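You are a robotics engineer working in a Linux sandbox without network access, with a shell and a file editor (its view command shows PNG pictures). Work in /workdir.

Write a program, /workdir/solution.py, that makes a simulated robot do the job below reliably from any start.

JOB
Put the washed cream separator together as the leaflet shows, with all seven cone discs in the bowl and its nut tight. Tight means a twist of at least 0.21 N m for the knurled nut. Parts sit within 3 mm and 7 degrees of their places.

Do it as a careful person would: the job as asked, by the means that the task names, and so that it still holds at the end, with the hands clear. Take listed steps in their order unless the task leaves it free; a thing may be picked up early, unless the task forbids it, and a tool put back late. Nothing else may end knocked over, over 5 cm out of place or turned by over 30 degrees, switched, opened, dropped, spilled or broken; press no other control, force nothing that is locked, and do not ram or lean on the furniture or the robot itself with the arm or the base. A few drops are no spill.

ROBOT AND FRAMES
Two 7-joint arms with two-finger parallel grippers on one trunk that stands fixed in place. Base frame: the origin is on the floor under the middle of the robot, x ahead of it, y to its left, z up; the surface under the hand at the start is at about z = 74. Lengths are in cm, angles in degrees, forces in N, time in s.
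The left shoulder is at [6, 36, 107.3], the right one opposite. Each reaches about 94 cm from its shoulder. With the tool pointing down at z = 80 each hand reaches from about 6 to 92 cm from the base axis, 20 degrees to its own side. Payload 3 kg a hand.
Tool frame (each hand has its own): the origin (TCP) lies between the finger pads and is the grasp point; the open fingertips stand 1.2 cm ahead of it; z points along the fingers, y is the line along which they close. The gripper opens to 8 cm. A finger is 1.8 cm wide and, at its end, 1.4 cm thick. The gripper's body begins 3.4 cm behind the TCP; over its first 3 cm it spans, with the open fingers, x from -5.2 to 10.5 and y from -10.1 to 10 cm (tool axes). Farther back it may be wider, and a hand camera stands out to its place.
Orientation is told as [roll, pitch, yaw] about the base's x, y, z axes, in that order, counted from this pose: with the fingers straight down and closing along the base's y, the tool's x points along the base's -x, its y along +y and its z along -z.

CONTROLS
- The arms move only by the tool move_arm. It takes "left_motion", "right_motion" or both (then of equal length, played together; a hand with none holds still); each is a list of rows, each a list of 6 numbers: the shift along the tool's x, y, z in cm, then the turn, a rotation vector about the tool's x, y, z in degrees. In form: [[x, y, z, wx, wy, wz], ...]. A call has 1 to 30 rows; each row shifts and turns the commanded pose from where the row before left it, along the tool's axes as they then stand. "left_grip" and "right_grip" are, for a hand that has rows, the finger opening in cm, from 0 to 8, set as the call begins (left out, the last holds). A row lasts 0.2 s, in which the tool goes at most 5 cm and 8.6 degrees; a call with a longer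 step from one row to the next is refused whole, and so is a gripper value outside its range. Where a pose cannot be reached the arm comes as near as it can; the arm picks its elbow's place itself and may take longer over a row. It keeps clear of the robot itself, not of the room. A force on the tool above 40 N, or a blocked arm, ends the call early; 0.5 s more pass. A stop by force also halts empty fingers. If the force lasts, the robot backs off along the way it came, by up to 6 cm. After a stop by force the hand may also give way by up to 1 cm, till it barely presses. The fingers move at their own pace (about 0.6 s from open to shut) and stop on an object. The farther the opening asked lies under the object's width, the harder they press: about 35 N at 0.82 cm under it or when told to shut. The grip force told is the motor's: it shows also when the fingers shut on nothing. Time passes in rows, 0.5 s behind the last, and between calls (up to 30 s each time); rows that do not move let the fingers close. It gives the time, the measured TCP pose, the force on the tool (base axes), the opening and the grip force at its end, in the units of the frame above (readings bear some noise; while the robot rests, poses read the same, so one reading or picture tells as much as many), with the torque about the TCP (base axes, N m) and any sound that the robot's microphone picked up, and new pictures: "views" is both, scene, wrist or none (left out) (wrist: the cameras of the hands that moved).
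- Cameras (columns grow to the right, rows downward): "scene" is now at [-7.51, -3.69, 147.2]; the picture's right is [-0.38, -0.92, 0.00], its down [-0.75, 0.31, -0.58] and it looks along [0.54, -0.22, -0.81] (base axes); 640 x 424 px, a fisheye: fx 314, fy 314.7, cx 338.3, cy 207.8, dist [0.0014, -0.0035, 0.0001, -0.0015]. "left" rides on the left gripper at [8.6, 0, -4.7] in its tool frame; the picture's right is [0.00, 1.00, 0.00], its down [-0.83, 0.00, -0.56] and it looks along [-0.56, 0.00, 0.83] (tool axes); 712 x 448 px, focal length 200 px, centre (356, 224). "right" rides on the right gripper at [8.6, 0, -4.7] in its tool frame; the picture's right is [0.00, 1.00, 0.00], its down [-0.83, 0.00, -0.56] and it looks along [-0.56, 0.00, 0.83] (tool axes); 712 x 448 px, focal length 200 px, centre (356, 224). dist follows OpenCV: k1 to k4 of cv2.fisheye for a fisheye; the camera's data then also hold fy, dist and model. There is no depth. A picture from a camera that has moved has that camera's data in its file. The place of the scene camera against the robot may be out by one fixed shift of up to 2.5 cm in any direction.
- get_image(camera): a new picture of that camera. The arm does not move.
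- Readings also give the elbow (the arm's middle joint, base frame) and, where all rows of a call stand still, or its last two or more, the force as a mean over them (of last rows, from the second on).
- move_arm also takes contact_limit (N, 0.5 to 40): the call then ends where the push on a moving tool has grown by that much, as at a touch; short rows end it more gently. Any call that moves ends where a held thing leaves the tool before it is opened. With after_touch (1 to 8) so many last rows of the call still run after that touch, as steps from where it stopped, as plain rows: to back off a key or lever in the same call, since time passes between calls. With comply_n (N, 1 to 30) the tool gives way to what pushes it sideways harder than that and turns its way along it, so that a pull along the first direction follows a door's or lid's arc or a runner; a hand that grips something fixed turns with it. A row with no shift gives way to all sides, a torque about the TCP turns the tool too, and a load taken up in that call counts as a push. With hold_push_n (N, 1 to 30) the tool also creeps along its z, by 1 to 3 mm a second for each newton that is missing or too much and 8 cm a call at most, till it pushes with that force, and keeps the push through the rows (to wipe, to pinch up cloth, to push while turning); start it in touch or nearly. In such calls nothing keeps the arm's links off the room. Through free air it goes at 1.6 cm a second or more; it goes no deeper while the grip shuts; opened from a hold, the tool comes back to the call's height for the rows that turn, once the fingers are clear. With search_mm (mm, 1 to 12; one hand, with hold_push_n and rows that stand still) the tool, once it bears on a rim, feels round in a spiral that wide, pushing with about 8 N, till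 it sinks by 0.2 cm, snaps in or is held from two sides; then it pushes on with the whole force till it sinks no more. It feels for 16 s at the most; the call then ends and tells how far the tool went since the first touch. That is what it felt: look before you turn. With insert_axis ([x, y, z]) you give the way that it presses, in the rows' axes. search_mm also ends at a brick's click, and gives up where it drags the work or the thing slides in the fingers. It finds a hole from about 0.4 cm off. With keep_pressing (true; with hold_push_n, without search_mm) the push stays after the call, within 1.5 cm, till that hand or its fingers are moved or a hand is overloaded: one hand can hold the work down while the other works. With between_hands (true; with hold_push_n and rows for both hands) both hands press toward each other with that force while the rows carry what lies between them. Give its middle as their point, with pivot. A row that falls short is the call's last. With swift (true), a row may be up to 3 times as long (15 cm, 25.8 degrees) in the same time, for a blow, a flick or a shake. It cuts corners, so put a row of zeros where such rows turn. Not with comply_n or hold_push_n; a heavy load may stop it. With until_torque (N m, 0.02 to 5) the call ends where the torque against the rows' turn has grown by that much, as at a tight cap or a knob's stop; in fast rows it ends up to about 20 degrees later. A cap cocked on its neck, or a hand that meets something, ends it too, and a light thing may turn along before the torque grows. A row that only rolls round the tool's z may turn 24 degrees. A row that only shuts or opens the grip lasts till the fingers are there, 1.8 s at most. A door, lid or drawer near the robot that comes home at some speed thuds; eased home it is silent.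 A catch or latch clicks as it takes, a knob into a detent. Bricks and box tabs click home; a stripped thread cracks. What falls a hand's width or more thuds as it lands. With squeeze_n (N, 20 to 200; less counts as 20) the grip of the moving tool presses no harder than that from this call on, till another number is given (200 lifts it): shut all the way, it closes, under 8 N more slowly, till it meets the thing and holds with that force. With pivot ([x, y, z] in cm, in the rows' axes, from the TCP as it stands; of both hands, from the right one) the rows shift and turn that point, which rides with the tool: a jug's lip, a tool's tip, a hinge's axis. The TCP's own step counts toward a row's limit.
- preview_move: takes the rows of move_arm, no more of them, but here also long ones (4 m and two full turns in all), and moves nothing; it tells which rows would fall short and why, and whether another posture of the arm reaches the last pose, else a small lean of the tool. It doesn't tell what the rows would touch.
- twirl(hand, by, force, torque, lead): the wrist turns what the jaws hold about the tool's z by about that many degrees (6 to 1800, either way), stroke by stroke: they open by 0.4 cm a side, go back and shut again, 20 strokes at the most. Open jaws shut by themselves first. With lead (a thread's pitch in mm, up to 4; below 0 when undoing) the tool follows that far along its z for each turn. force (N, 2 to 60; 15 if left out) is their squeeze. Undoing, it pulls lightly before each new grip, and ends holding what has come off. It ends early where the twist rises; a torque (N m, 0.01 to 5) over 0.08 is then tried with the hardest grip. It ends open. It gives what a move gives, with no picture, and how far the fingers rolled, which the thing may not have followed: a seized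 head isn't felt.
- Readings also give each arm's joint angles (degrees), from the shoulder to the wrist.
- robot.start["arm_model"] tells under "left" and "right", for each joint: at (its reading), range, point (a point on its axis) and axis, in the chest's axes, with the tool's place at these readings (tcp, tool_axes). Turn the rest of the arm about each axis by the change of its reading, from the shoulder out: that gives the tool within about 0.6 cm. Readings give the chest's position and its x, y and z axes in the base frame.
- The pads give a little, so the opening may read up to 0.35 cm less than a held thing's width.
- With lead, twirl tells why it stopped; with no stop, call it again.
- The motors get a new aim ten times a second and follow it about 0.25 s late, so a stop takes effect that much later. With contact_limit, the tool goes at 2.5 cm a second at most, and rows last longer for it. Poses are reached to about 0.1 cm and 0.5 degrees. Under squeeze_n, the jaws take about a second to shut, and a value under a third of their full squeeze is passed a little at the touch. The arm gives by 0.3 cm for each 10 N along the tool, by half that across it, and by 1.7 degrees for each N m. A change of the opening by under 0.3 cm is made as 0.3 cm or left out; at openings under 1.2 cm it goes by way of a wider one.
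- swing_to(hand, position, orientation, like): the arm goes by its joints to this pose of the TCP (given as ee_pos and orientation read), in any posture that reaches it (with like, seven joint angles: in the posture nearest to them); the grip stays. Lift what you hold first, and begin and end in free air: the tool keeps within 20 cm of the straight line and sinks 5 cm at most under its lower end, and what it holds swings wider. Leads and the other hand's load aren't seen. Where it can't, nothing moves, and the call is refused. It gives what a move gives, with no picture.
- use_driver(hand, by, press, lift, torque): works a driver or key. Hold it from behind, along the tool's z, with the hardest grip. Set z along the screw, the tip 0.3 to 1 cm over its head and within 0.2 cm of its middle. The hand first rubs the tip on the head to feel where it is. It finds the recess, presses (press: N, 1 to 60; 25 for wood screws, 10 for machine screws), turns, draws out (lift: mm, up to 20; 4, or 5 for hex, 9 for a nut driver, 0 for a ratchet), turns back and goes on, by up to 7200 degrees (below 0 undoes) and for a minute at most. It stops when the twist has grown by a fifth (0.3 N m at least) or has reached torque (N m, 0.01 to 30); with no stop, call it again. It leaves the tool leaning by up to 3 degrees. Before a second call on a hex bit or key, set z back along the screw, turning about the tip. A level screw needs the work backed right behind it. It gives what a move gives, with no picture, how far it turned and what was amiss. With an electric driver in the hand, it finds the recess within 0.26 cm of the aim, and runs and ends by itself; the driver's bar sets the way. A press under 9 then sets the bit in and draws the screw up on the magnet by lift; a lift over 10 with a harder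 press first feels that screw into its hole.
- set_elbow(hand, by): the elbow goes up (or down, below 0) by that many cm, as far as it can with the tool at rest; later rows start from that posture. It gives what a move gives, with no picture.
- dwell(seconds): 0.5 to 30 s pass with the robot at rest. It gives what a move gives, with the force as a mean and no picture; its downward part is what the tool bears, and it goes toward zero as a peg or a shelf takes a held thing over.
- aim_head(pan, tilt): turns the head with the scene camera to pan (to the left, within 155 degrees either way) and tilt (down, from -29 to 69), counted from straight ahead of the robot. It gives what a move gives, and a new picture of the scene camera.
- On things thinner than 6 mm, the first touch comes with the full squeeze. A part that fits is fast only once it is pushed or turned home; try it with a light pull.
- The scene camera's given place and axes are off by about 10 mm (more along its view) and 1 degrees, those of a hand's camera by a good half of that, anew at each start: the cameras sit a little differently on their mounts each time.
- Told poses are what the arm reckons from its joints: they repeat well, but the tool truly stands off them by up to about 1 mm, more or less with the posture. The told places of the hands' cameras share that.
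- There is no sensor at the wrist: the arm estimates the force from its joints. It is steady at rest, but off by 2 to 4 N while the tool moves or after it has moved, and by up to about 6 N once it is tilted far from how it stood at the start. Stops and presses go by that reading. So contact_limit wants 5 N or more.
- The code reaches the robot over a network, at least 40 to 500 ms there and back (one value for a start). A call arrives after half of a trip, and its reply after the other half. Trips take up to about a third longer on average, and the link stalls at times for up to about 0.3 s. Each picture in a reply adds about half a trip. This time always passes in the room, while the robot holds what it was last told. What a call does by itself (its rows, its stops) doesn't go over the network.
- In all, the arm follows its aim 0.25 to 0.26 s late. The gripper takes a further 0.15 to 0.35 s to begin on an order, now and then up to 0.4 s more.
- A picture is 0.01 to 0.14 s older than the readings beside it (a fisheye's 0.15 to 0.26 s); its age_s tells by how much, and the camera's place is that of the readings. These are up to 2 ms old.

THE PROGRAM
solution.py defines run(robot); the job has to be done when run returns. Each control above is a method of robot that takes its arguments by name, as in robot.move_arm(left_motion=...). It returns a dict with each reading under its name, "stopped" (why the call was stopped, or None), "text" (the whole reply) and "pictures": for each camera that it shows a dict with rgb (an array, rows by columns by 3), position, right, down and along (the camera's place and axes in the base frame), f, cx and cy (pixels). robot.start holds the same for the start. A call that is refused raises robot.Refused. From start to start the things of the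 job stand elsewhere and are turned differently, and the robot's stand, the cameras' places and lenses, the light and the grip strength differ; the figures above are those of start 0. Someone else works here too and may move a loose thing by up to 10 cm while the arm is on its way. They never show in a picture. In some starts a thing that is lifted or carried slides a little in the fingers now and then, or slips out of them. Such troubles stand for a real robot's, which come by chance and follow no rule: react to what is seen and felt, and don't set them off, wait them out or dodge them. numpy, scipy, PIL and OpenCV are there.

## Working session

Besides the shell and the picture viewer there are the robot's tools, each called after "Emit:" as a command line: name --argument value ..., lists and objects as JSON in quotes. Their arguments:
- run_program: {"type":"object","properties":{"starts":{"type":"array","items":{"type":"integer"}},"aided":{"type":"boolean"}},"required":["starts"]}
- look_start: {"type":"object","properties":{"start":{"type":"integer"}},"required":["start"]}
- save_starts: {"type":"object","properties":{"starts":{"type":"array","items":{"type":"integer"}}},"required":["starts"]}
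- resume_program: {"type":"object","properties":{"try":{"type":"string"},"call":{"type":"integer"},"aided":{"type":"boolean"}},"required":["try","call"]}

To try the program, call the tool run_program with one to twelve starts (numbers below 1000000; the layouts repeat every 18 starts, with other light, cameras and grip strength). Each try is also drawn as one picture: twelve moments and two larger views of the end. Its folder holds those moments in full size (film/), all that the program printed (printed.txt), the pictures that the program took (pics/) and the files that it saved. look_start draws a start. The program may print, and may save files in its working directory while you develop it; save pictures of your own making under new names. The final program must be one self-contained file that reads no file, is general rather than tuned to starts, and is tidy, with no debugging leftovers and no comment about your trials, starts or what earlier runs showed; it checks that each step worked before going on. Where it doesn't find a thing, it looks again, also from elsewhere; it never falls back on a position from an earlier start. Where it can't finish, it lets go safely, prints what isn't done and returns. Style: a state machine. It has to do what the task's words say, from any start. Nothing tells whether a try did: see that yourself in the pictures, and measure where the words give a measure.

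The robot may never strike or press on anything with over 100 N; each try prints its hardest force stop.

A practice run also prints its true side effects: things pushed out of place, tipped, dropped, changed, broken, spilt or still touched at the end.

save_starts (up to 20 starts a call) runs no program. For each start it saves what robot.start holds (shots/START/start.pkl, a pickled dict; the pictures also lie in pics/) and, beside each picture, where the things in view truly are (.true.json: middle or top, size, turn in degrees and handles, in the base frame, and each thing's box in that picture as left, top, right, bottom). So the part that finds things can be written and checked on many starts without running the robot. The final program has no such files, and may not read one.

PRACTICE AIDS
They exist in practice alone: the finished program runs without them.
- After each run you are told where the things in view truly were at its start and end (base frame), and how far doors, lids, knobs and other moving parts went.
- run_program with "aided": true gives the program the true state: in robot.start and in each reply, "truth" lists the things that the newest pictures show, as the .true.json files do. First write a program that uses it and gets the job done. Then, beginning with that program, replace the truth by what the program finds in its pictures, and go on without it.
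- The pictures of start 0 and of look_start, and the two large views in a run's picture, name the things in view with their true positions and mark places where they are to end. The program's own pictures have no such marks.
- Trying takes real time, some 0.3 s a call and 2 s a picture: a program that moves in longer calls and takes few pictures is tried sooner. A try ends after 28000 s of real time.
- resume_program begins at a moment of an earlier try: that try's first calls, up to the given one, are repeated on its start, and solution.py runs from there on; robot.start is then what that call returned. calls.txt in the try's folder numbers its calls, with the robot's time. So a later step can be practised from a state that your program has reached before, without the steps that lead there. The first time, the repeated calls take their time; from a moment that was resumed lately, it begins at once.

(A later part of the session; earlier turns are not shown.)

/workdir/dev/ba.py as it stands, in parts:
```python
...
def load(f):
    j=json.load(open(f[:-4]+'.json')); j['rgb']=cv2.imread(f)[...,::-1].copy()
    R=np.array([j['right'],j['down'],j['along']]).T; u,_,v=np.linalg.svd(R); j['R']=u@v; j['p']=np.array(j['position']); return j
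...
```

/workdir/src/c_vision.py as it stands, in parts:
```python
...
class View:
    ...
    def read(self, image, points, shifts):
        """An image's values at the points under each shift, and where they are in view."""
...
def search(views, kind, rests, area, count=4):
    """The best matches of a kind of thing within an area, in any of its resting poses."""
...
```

View /workdir/pics/e2.png

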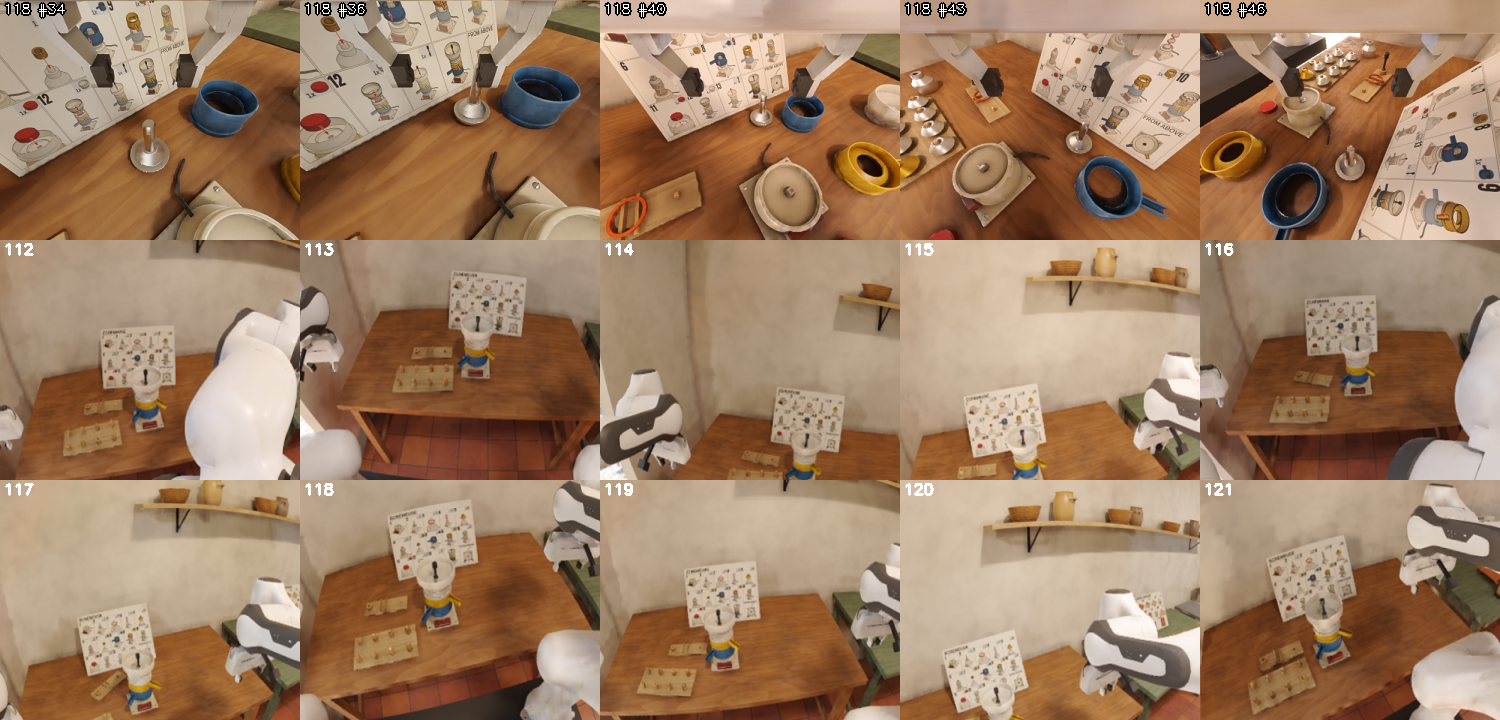

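```bash
cd /workdir && python3 - <<'E'
import glob,pickle,re
for f in sorted(glob.glob('runs/03[58]_*/log.txt')):
    t=float(re.search(r'\n  twist ([\d.]+)',open(f).read())[1])
    if t<.33:
        R=pickle.load(open(f[:-7]+'rec.pkl','rb')); i=max(i for i,r in enumerate(R) if r[0]=='twirl'); h=R[i][1]['hand']
        print(f[5:17],t,R[i][2]['stopped'],'grip',max(r[h+'_gripper_force'] for n,k,r in R[i+1:i+7]))
        print('   ',[(r[h+'_wrist_torque'][2],r[h+'_orientation'][2],r[h+'_gripper_width']) for n,k,r in R[i+3:i+15] if n=='move_arm'])
E
```

```text
035_start101 0.24 the twist at the wrist rose to the torque asked for grip 28.0
    [(0.21, -30.0, 4.12), (0.23, -30.0, 2.7), (0.35, -34.4, 2.72), (0.37, -39.2, 2.72), (0.35, -44.3, 2.72), (0.28, -49.0, 2.68), (0.25, -53.8, 2.63), (0.41, -58.4, 2.61), (0.47, -62.8, 2.63), (0.43, -67.7, 2.66), (0.43, -72.9, 2.72), (0.14, -73.0, 4.21)]
035_start94/ 0.32 the twist at the wrist rose to the torque asked for grip 39.5
    [(0.13, 22.3, 4.1), (0.11, 22.3, 2.7), (0.28, 17.9, 2.7), (0.27, 12.8, 2.67), (0.22, 8.1, 2.6), (0.26, 3.6, 2.6), (0.47, -0.8, 2.6), (0.46, -5.6, 2.6), (0.47, -10.4, 2.65), (0.51, -15.4, 2.7), (0.47, -20.6, 2.7), (0.19, -21.1, 4.2)]
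035_start96/ 0.18 the twist at the wrist rose to the torque asked for grip 23.4
    [(0.04, -29.9, 4.24), (0.09, -29.9, 2.7), (0.16, -34.2, 2.73), (0.19, -39.5, 2.73), (0.18, -44.1, 2.73), (-0.02, -49.0, 2.68), (0.07, -53.9, 2.63), (0.22, -58.3, 2.63), (0.27, -62.8, 2.63), (0.25, -67.8, 2.65), (0.14, -72.8, 2.68), (-0.14, -73.3, 4.19)]
038_start102 0.25 the twist at the wrist rose to the torque asked for grip 26.3
    [(0.14, 22.4, 4.22), (0.14, 22.4, 2.7), (0.22, 18.4, 2.72), (0.08, 13.1, 2.72), (0.12, 8.4, 2.72), (0.05, 3.3, 2.68), (0.0, -1.6, 2.62), (0.39, -5.8, 2.62), (0.16, -10.2, 2.64), (0.22, -15.2, 2.68), (0.03, -20.0, 2.72), (-0.09, -20.7, 4.22)]
038_start108 0.32 the twist at the wrist rose to the torque asked for grip 35.3
    [(0.24, 22.7, 4.22), (0.35, 22.4, 2.62), (0.52, 18.3, 2.62), (0.67, 13.7, 2.62), (0.67, 8.7, 2.65), (0.55, 4.0, 2.69), (0.39, -1.1, 2.69), (0.37, -5.9, 2.69), (0.38, -10.8, 2.69), (0.33, -15.8, 2.65), (0.26, -20.3, 2.62), (0.14, -20.6, 4.22)]
```

Emit:
run_program --starts '[122,123,124,125,126,127,128,129,130,131]'

```text
start 122: the program ran to its end; ended at 832 s after 371 calls; force stops 0; side effects: none; picture: runs/040_start122/film.png
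truly, at the start (base frame, cm): bowl base middle [78.0, 28.1, 78.6], turned -117.0 degrees; rubber ring middle [64.0, 10.7, 76.1], turned -90.0 degrees; cone disc middle [54.6, 19.9, 77.0], turned -96.0 degrees; cone disc middle [53.8, 12.7, 77.0], turned -96.0 degrees; cone disc middle [53.0, 5.6, 77.0], turned -96.0 degrees; cone disc middle [52.2, -1.6, 77.0], turned -96.0 degrees; cone disc middle [47.0, 20.7, 77.0], turned -96.0 degrees; cone disc middle [46.2, 13.6, 77.0], turned -96.0 degrees; cone disc middle [45.5, 6.4, 77.0], turned -96.0 degrees; necked disc middle [44.7, -0.8, 77.4], turned -96.0 degrees; bowl hood middle [72.9, 12.4, 77.0], turned 87.0 degrees; milk spout middle [68.2, -24.5, 76.8], turned 6.0 degrees; cream spout middle [45.8, -24.4, 76.2], turned 2.0 degrees; float chamber middle [42.8, -42.7, 75.7], turned 89.0 degrees; float middle [44.5, -13.8, 74.8], turned 163.0 degrees; milk vat middle [77.8, -44.3, 77.1], turned -80.0 degrees
truly, at the end (base frame, cm): milk spout middle [54.3, -10.2, 82.7], turned 135.0 degrees; cream spout middle [54.4, -13.8, 87.1], turned -135.0 degrees; float chamber middle [56.1, -12.0, 90.3], turned 97.0 degrees; milk vat middle [56.1, -11.9, 94.4], turned -49.0 degrees; vat stopper middle [56.1, -12.0, 96.0], turned -120.0 degrees
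The separator is put together, and its nut is tight.

start 123: the program ran to its end; ended at 717 s after 327 calls; force stops 0; side effects: none; picture: runs/040_start123/film.png
truly, at the start (base frame, cm): bowl base middle [66.3, -2.8, 78.6], turned 75.0 degrees; rubber ring middle [58.9, 7.4, 76.1], turned -90.0 degrees; cone disc middle [41.5, 23.2, 77.0], turned -70.0 degrees; cone disc middle [43.9, 16.5, 77.0], turned -70.0 degrees; cone disc middle [46.4, 9.7, 77.0], turned -70.0 degrees; cone disc middle [48.8, 2.9, 77.0], turned -70.0 degrees; cone disc middle [34.3, 20.7, 77.0], turned -70.0 degrees; cone disc middle [36.8, 13.9, 77.0], turned -70.0 degrees; cone disc middle [39.2, 7.1, 77.0], turned -70.0 degrees; necked disc middle [41.6, 0.3, 77.4], turned -70.0 degrees; bowl hood middle [76.5, 21.4, 77.0], turned 67.0 degrees; milk spout middle [55.6, -40.8, 76.8], turned -165.0 degrees; cream spout middle [39.1, -37.6, 76.2], turned -86.0 degrees; float chamber middle [40.4, -62.3, 75.7], turned 76.0 degrees; float middle [35.4, -9.0, 74.8], turned 130.0 degrees; milk vat middle [64.1, -61.8, 77.1], turned -22.0 degrees
truly, at the end (base frame, cm): bowl base middle [51.0, -17.0, 84.6], turned 86.0 degrees; bowl hood middle [51.0, -17.0, 84.9], turned 22.0 degrees; milk spout middle [49.2, -15.2, 82.7], turned 135.0 degrees; cream spout middle [49.2, -18.5, 87.1], turned -140.0 degrees; float chamber middle [51.2, -16.9, 90.3], turned 102.0 degrees; float middle [51.0, -17.0, 90.5], turned 111.0 degrees; milk vat middle [51.1, -16.9, 94.4], turned 31.0 degrees; vat stopper middle [51.1, -16.8, 96.0], turned -113.0 degrees; knurled nut middle [51.0, -17.0, 88.6], turned 3.0 degrees; draining board middle [41.6, 11.8, 76.2],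 turned -70.0 degrees
The separator is put together, and its nut is tight.

start 124: the program ran to its end; ended at 860 s after 376 calls; force stops 0; side effects: none; picture: runs/040_start124/film.png
truly, at the start (base frame, cm): bowl base middle [73.6, 13.8, 78.7], turned -7.0 degrees; rubber ring middle [62.9, 15.5, 76.1], turned -93.0 degrees; cone disc middle [46.7, 26.6, 77.0], turned -72.0 degrees; cone disc middle [48.8, 19.7, 77.0], turned -72.0 degrees; cone disc middle [51.0, 12.9, 77.0], turned -72.0 degrees; cone disc middle [53.2, 6.0, 77.0], turned -72.0 degrees; cone disc middle [39.4, 24.3, 77.0], turned -72.0 degrees; cone disc middle [41.6, 17.4, 77.0], turned -72.0 degrees; cone disc middle [43.8, 10.6, 77.0], turned -72.0 degrees; necked disc middle [45.9, 3.7, 77.4], turned -72.0 degrees; bowl hood middle [73.6, 34.1, 77.0], turned -141.0 degrees; milk spout middle [57.0, -23.2, 76.8], turned -94.0 degrees; cream spout middle [43.5, -22.7, 76.2], turned -95.0 degrees; float chamber middle [41.4, -45.2, 75.7], turned 150.0 degrees; float middle [71.1, -3.6, 74.8], turned -20.0 degrees; milk vat middle [59.4, -44.5, 77.1], turned -81.0 degrees
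truly, at the end (base frame, cm): milk spout middle [54.2, -5.2, 82.7], turned 135.0 degrees; cream spout middle [54.2, -8.6, 87.1], turned -135.0 degrees; float chamber middle [56.0, -7.0, 90.3], turned 167.0 degrees; milk vat middle [56.0, -7.0, 94.4], turned -101.0 degrees; vat stopper middle [56.0, -7.1, 96.0], turned -116.0 degrees; draining board middle [46.3, 15.2, 76.2], turned -72.0 degrees
The separator is put together, and its nut is tight.

start 125: the program ran to its end; ended at 789 s after 339 calls; force stops 0; side effects: none; picture: runs/040_start125/film.png
truly, at the start (base frame, cm): bowl base middle [73.8, 15.2, 78.6], turned 95.0 degrees; rubber ring middle [64.0, 15.7, 76.1], turned -90.0 degrees; cone disc middle [55.2, 33.8, 77.0], turned -92.0 degrees; cone disc middle [55.0, 26.6, 77.0], turned -92.0 degrees; cone disc middle [54.8, 19.5, 77.0], turned -92.0 degrees; cone disc middle [54.6, 12.3, 77.0], turned -92.0 degrees; cone disc middle [47.6, 34.1, 77.0], turned -92.0 degrees; cone disc middle [47.4, 26.9, 77.0], turned -92.0 degrees; cone disc middle [47.2, 19.7, 77.0], turned -92.0 degrees; necked disc middle [47.0, 12.5, 77.4], turned -92.0 degrees; bowl hood middle [83.3, 19.6, 77.0], turned 56.0 degrees; milk spout middle [68.2, -19.0, 76.8], turned -135.0 degrees; cream spout middle [45.4, -19.6, 76.2], turned 27.0 degrees; float chamber middle [44.3, -39.9, 75.7], turned -129.0 degrees; float middle [44.9, 2.3, 74.8], turned -100.0 degrees; milk vat middle [66.8, -49.5, 77.1], turned 65.0 degrees
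truly, at the end (base frame, cm): milk spout middle [54.3, -5.3, 82.7], turned 135.0 degrees; cream spout middle [54.5, -8.9, 87.1], turned -134.0 degrees; float chamber middle [56.2, -7.1, 90.3], turned -124.0 degrees; milk vat middle [56.1, -7.1, 94.4], turned 98.0 degrees; vat stopper middle [56.1, -7.1, 96.0], turned -114.0 degrees; draining board middle [51.1, 23.2, 76.2], turned -92.0 degrees
The separator is put together, and its nut is tight.

start 126: the program ran to its end; ended at 1090 s after 439 calls; force stops 0; side effects: none; picture: runs/040_start126/film.png
truly, at the start (base frame, cm): bowl base middle [80.5, -8.8, 78.6], turned 111.0 degrees; rubber ring middle [77.5, 14.2, 76.1], turned -61.0 degrees; cone disc middle [64.1, 23.9, 77.0], turned -108.0 degrees; cone disc middle [61.8, 17.0, 77.0], turned -108.0 degrees; cone disc middle [59.5, 10.2, 77.0], turned -108.0 degrees; cone disc middle [57.3, 3.4, 77.0], turned -108.0 degrees; cone disc middle [56.8, 26.3, 77.0], turned -108.0 degrees; cone disc middle [54.6, 19.4, 77.0], turned -108.0 degrees; cone disc middle [52.3, 12.6, 77.0], turned -108.0 degrees; necked disc middle [50.1, 5.7, 77.4], turned -108.0 degrees; bowl hood middle [59.2, 36.0, 77.0], turned 12.0 degrees; milk spout middle [76.2, -28.6, 76.8], turned -152.0 degrees; cream spout middle [57.3, -28.6, 76.2], turned -104.0 degrees; float chamber middle [62.6, -48.4, 75.7], turned 15.0 degrees; float middle [44.6, -14.8, 74.8], turned -1.0 degrees; milk vat middle [83.7, -47.9, 77.1], turned -72.0 degrees
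truly, at the end (base frame, cm): milk spout middle [64.4, -5.1, 82.7], turned 131.0 degrees; cream spout middle [64.1, -8.6, 87.1], turned -139.0 degrees; float chamber middle [66.0, -7.0, 90.3], turned -2.0 degrees; milk vat middle [65.9, -6.9, 94.4], turned -93.0 degrees; vat stopper middle [66.0, -7.0, 96.0], turned -68.0 degrees
The separator is put together, and its nut is tight.

start 127: the program ran to its end; ended at 732 s after 319 calls; force stops 0; side effects: none; picture: runs/040_start127/film.png
truly, at the start (base frame, cm): bowl base middle [45.5, -3.4, 78.6], turned 160.0 degrees; rubber ring middle [67.6, 22.8, 76.1], turned -99.0 degrees; cone disc middle [52.8, 32.0, 77.0], turned -89.0 degrees; cone disc middle [52.9, 24.8, 77.0], turned -89.0 degrees; cone disc middle [53.0, 17.6, 77.0], turned -89.0 degrees; cone disc middle [53.1, 10.4, 77.0], turned -89.0 degrees; cone disc middle [45.2, 31.9, 77.0], turned -89.0 degrees; cone disc middle [45.3, 24.7, 77.0], turned -89.0 degrees; cone disc middle [45.4, 17.5, 77.0], turned -89.0 degrees; necked disc middle [45.5, 10.3, 77.4], turned -89.0 degrees; bowl hood middle [63.7, 40.6, 77.0], turned -91.0 degrees; milk spout middle [62.7, -20.6, 76.8], turned -139.0 degrees; cream spout middle [48.4, -20.9, 76.2], turned -123.0 degrees; float chamber middle [57.7, -37.7, 75.7], turned 90.0 degrees; float middle [69.7, -2.1, 74.8], turned 68.0 degrees; milk vat middle [74.0, -42.3, 77.1], turned -112.0 degrees
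truly, at the end (base frame, cm): milk spout middle [54.3, -0.2, 82.7], turned 135.0 degrees; cream spout middle [54.3, -3.8, 87.1], turned -135.0 degrees; float chamber middle [56.1, -2.0, 90.3], turned -176.0 degrees; milk vat middle [56.1, -2.0, 94.4], turned -73.0 degrees; vat stopper middle [56.2, -2.1, 96.0], turned -128.0 degrees; draining board middle [49.2, 21.2, 76.2], turned -89.0 degrees
The separator is put together, and its nut is tight.

start 128: the program ran to its end; ended at 928 s after 396 calls; force stops 0; side effects: none; picture: runs/040_start128/film.png
truly, at the start (base frame, cm): bowl base middle [54.6, -5.7, 78.6], turned 171.0 degrees; rubber ring middle [78.6, 19.3, 76.1], turned -64.0 degrees; cone disc middle [64.2, 33.7, 77.0], turned -89.0 degrees; cone disc middle [64.4, 26.5, 77.0], turned -89.0 degrees; cone disc middle [64.6, 19.3, 77.0], turned -89.0 degrees; cone disc middle [64.7, 12.1, 77.0], turned -89.0 degrees; cone disc middle [56.6, 33.6, 77.0], turned -89.0 degrees; cone disc middle [56.8, 26.4, 77.0], turned -89.0 degrees; cone disc middle [57.0, 19.2, 77.0], turned -89.0 degrees; necked disc middle [57.1, 12.0, 77.4], turned -89.0 degrees; bowl hood middle [57.9, 44.5, 77.0], turned -35.0 degrees; milk spout middle [78.3, -21.1, 76.8], turned 76.0 degrees; cream spout middle [59.5, -25.4, 76.2], turned -140.0 degrees; float chamber middle [61.9, -47.6, 75.7], turned 88.0 degrees; float middle [47.8, 9.9, 74.8], turned 87.0 degrees; milk vat middle [78.6, -42.3, 77.1], turned 79.0 degrees
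truly, at the end (base frame, cm): milk spout middle [64.2, -0.3, 82.7], turned 134.0 degrees; cream spout middle [64.2, -3.8, 87.1], turned -135.0 degrees; float chamber middle [65.9, -2.1, 90.3], turned 75.0 degrees; milk vat middle [65.9, -2.0, 94.4], turned 117.0 degrees; vat stopper middle [65.9, -2.1, 96.0], turned -86.0 degrees
The separator is put together, and its nut is tight.

start 129: the program ran to its end; ended at 895 s after 387 calls; force stops 0; side effects: none; picture: runs/040_start129/film.png
truly, at the start (base frame, cm): bowl base middle [65.6, 2.8, 78.6], turned 129.0 degrees; rubber ring middle [63.7, 22.3, 76.1], turned -89.0 degrees; cone disc middle [47.5, 39.0, 77.0], turned -85.0 degrees; cone disc middle [48.1, 31.9, 77.0], turned -85.0 degrees; cone disc middle [48.7, 24.7, 77.0], turned -85.0 degrees; cone disc middle [49.3, 17.5, 77.0], turned -85.0 degrees; cone disc middle [39.9, 38.4, 77.0], turned -85.0 degrees; cone disc middle [40.5, 31.2, 77.0], turned -85.0 degrees; cone disc middle [41.1, 24.0, 77.0], turned -85.0 degrees; necked disc middle [41.8, 16.9, 77.4], turned -85.0 degrees; bowl hood middle [60.8, 39.3, 77.0], turned 86.0 degrees; milk spout middle [61.6, -15.1, 76.8], turned -73.0 degrees; cream spout middle [42.3, -26.1, 76.2], turned -91.0 degrees; float chamber middle [38.9, -43.8, 75.7], turned 48.0 degrees; float middle [32.0, -6.6, 74.8], turned 128.0 degrees; milk vat middle [59.3, -36.1, 77.1], turned 113.0 degrees
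truly, at the end (base frame, cm): milk spout middle [49.3, -0.2, 82.7], turned 135.0 degrees; cream spout middle [49.4, -3.7, 87.1], turned -136.0 degrees; float chamber middle [51.0, -2.0, 90.3], turned 67.0 degrees; milk vat middle [51.0, -2.0, 94.4], turned -147.0 degrees; vat stopper middle [51.1, -2.1, 96.0], turned -119.0 degrees; draining board middle [44.6, 27.9, 76.2], turned -85.0 degrees
The separator is put together, and its nut is tight.

start 130: the program ran to its end; ended at 811 s after 329 calls; force stops 0; side effects: none; picture: runs/040_start130/film.png
truly, at the start (base frame, cm): bowl base middle [89.2, 16.4, 78.6], turned 88.0 degrees; rubber ring middle [78.7, 11.3, 76.1], turned -93.0 degrees; cone disc middle [63.3, 27.2, 77.0], turned -86.0 degrees; cone disc middle [63.8, 20.0, 77.0], turned -86.0 degrees; cone disc middle [64.3, 12.8, 77.0], turned -86.0 degrees; cone disc middle [64.8, 5.7, 77.0], turned -86.0 degrees; cone disc middle [55.7, 26.7, 77.0], turned -86.0 degrees; cone disc middle [56.2, 19.5, 77.0], turned -86.0 degrees; cone disc middle [56.7, 12.3, 77.0], turned -86.0 degrees; necked disc middle [57.2, 5.2, 77.4], turned -86.0 degrees; bowl hood middle [81.7, 30.7, 77.0], turned 152.0 degrees; milk spout middle [75.4, -25.4, 76.8], turned -92.0 degrees; cream spout middle [59.9, -33.1, 76.2], turned -71.0 degrees; float chamber middle [62.2, -60.7, 75.7], turned -135.0 degrees; float middle [78.0, -12.8, 74.8], turned 82.0 degrees; milk vat middle [83.7, -48.0, 77.1], turned 178.0 degrees
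truly, at the end (base frame, cm): milk spout middle [64.2, -10.3, 82.7], turned 136.0 degrees; cream spout middle [64.3, -13.7, 87.1], turned -135.0 degrees; float chamber middle [66.1, -12.0, 90.3], turned -129.0 degrees; milk vat middle [66.0, -12.1, 94.4], turned -101.0 degrees; vat stopper middle [66.1, -12.1, 96.0], turned -115.0 degrees
The separator is put together, and its nut is tight.

start 131: the program ran to its end; ended at 962 s after 414 calls; force stops 0; side effects: none; picture: runs/040_start131/film.png
truly, at the start (base frame, cm): bowl base middle [83.5, 7.4, 78.6], turned -4.0 degrees; rubber ring middle [74.2, 21.7, 76.1], turned -89.0 degrees; cone disc middle [61.6, 33.2, 77.0], turned -87.0 degrees; cone disc middle [62.0, 26.1, 77.0], turned -87.0 degrees; cone disc middle [62.4, 18.9, 77.0], turned -87.0 degrees; cone disc middle [62.8, 11.7, 77.0], turned -87.0 degrees; cone disc middle [54.0, 32.8, 77.0], turned -87.0 degrees; cone disc middle [54.4, 25.6, 77.0], turned -87.0 degrees; cone disc middle [54.8, 18.4, 77.0], turned -87.0 degrees; necked disc middle [55.2, 11.3, 77.4], turned -87.0 degrees; bowl hood middle [83.0, 41.9, 77.0], turned -72.0 degrees; milk spout middle [77.5, -13.3, 76.8], turned -107.0 degrees; cream spout middle [59.2, -26.1, 76.2], turned 81.0 degrees; float chamber middle [55.9, -42.9, 75.7], turned 74.0 degrees; float middle [47.8, -25.7, 74.8], turned 161.0 degrees; milk vat middle [75.0, -34.8, 77.1], turned -3.0 degrees
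truly, at the end (base frame, cm): milk spout middle [64.2, -0.2, 82.7], turned 133.0 degrees; cream spout middle [64.3, -3.9, 87.1], turned -130.0 degrees; float chamber middle [65.9, -2.0, 90.3], turned 35.0 degrees; milk vat middle [65.9, -2.0, 94.4], turned 26.0 degrees; vat stopper middle [65.9, -2.0, 96.0], turned -111.0 degrees
The separator is put together, and its nut is tight.
```

```bash
cd /workdir && md5sum solution.py && wc solution.py && OMP_NUM_THREADS=1 python3 dev/verify.py 040 122:56,-12 123:51,-17 124:56,-7 125:56,-7 126:66,-7 127:56,-2 128:66,-2 129:51,-2 130:66,-12 131:66,-2
```

```text
d642431fcb610d5975f36f85133c2437  solution.py
  2184  12549 106026 solution.py
122 twirls [61, 52, 48] pictures 80
123 twirls [63, 54, 50] pictures 75
124 search from call 48 to 69 gpmgpmgpmgpmgpmgpmgpmg
124 twirls [63, 54, 50] pictures 87
125 twirls [61, 53, 48] pictures 80
126 search from call 248 to 276 gpmgpmgpmgpmgpmgpmgpmgpmgmpmg
126 search from call 300 to 323 gmmpmgpmgpmgpmgpmgpmgpmg
126 search from call 328 to 351 gmmpmgpmgpmgpmgpmgpmgpmg
126 twirls [64, 54, 48] pictures 106
127 twirls [52, 61, 49] pictures 77
128 search from call 38 to 61 gmmpmgpmgpmgpmgpmgpmgpmg
128 search from call 261 to 292 gmmmmmpmgmpmgpmgpmgpmgpmgpmgmpmg
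128 twirls [65, 56, 50] pictures 96
129 search from call 48 to 71 gpmgpmgpmgmpmgpmgpmgmpmg
129 twirls [63, 54, 50] pictures 86
130 twirls [54, 62, 50] pictures 77
131 search from call 38 to 62 gmmpmgpmgpmgpmgpmgpmgmpmg
131 search from call 206 to 229 gmmpmgpmgpmgpmgpmgpmgpmg
131 search from call 325 to 347 gpmgpmgmpmmmmmmgpmgmpmg
131 twirls [63, 54, 50] pictures 99
```

```bash
cd /workdir && cat dev/verify.py; ls src dev runs | head -120
```

```text
# verify.py batch start:x,y ... : close views of the hidden parts in runs of the final build
exec(open('/workdir/dev/use.py').read())
rows=[[],[],[],[]]; events=[]
for a in sys.argv[2:]:
    n,xy=a.split(':'); xy=[float(v) for v in xy.split(',')]; d=f'/workdir/runs/{sys.argv[1]}_start{n}'
    C=[l.split() for l in open(d+'/calls.txt') if l[0].isdigit()]; names=[c[3] for c in C]
    G=[i for i,c in enumerate(names) if c=='get_image']
    F=sorted([f for f in glob.glob(d+'/pics/*.png') if 'scene' not in f],key=lambda f:int(os.path.basename(f).split('_')[0]))[-len(G):]
    tw=[i for i,c in enumerate(names) if c=='twirl']
    def crop(f,z,r,size=150):
        p=loadpic(f); A=np.array([p['right'],p['down'],p['along']]); q=A@(np.r_[xy,z]-p['position'])
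        if q[2]<5 or length(q)>27: return None
        u=p['f']*q[:2]/q[2]+[p['cx'],p['cy']]; s=size/(2*r*p['f']/q[2])
        if abs(u[0]-356)>60: return None
        return cv2.warpAffine(p['rgb'],np.array([[-s,0,size/2+s*u[0]],[0,-s,size/2+s*u[1]]]),(size,size),flags=cv2.INTER_CUBIC)
    def best(col,z,r,lo,hi):
        out=[]
        for g,f in zip(G,F):
            if lo<g<hi and 'preview_move' in names[g+1:g+3] and 'preview_move' not in names[g-3:g]:
                im=crop(f,z,r)
                if im is not None: out.append((tint(im[30:-30,30:-30],col).mean(),g,im))
        return max(out,key=lambda o:o[0])[1:]
    g=next(g for g in G if g>tw[-1])
    for row,(g,im) in zip(rows,(best('orange',81.6,5,30,tw[0]-100),best('yellow',85.2,5,tw[0]-70,tw[0]-20),(g,crop(F[G.index(g)],87,5)),best('red',91,6,tw[-1],999))): row.append(label(im,f'{n} #{g+1}'))
    s=''.join(c[0] for c in names)
    import re
    for m in re.finditer(r'g(m*p+m+g){3,}',s):
        if m.start()>30:
            i=G.index(m.start()); print(n,'search from call',m.start()+1,'to',m.end(),m[0])
            events+=[label(cv2.resize(loadpic(F[j])['rgb'][::-1,::-1][:400,106:606],(300,240),interpolation=cv2.INTER_AREA),f'{n} #{G[j]+1}') for j in range(i-1,i+4)]
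    print(n,'twirls',[round(float(C[i][1])-float(C[i-1][1])) for i in tw],'pictures',len(G))
sheet(sum(rows,[]),len(rows[0]))
if events: sheet(events,5,'/workdir/pics/e.png')
dev:
arm_data.py
ba.py
cal_truth.py
crop.py
drops.py
dump.py
ed.py
finds
fit0.py
fits
grab.py
grab2.py
hook.py
lib0.py
mont.py
mounts.pkl
odd.py
old
rec.py
replay.py
rerun.py
s1.pkl
scene0.pkl
scene1.pkl
scene10.pkl
scene11.pkl
scene12.pkl
scene13.pkl
scene14.pkl
scene15.pkl
scene16.pkl
scene17.pkl
scene2.pkl
scene3.pkl
scene4.pkl
scene5.pkl
scene6.pkl
scene7.pkl
scene8.pkl
scene9.pkl
snaps
stop
t1.py
t2.py
t3.py
t4.py
t_fall.py
t_plan.py
t_ring.py
t_scene.py
t_search.py
t_stop.py
t_up.py
tour.py
tour_bowl.py
tw.py
unused.py
use.py
verify.py
vis0.py
x_drop.py
x_fall.py
x_flat.py
x_float.py
x_float2.py
x_float3.py
x_hit.py
x_nut.py
x_ring.py
x_stop.py

runs:
013_start17
013_start18
013_start21
013_start22
013_start24
013_start26
013_start27
013_start29
013_start30
013_start31
013_start32
013_start34
014_start19
014_start20
014_start23
014_start25
014_start28
014_start33
018_start1
018_start10
018_start11
018_start12
018_start13
018_start2
018_start3
018_start4
018_start5
018_start6
018_start8
018_start9
019_start10
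019_start12
019_start14
019_start16
019_start2
019_start3
019_start4
019_start5
019_start6
019_start9
020_start13
020_start14
020_start15
020_start9
021_start36
021_start38
021_start40
```

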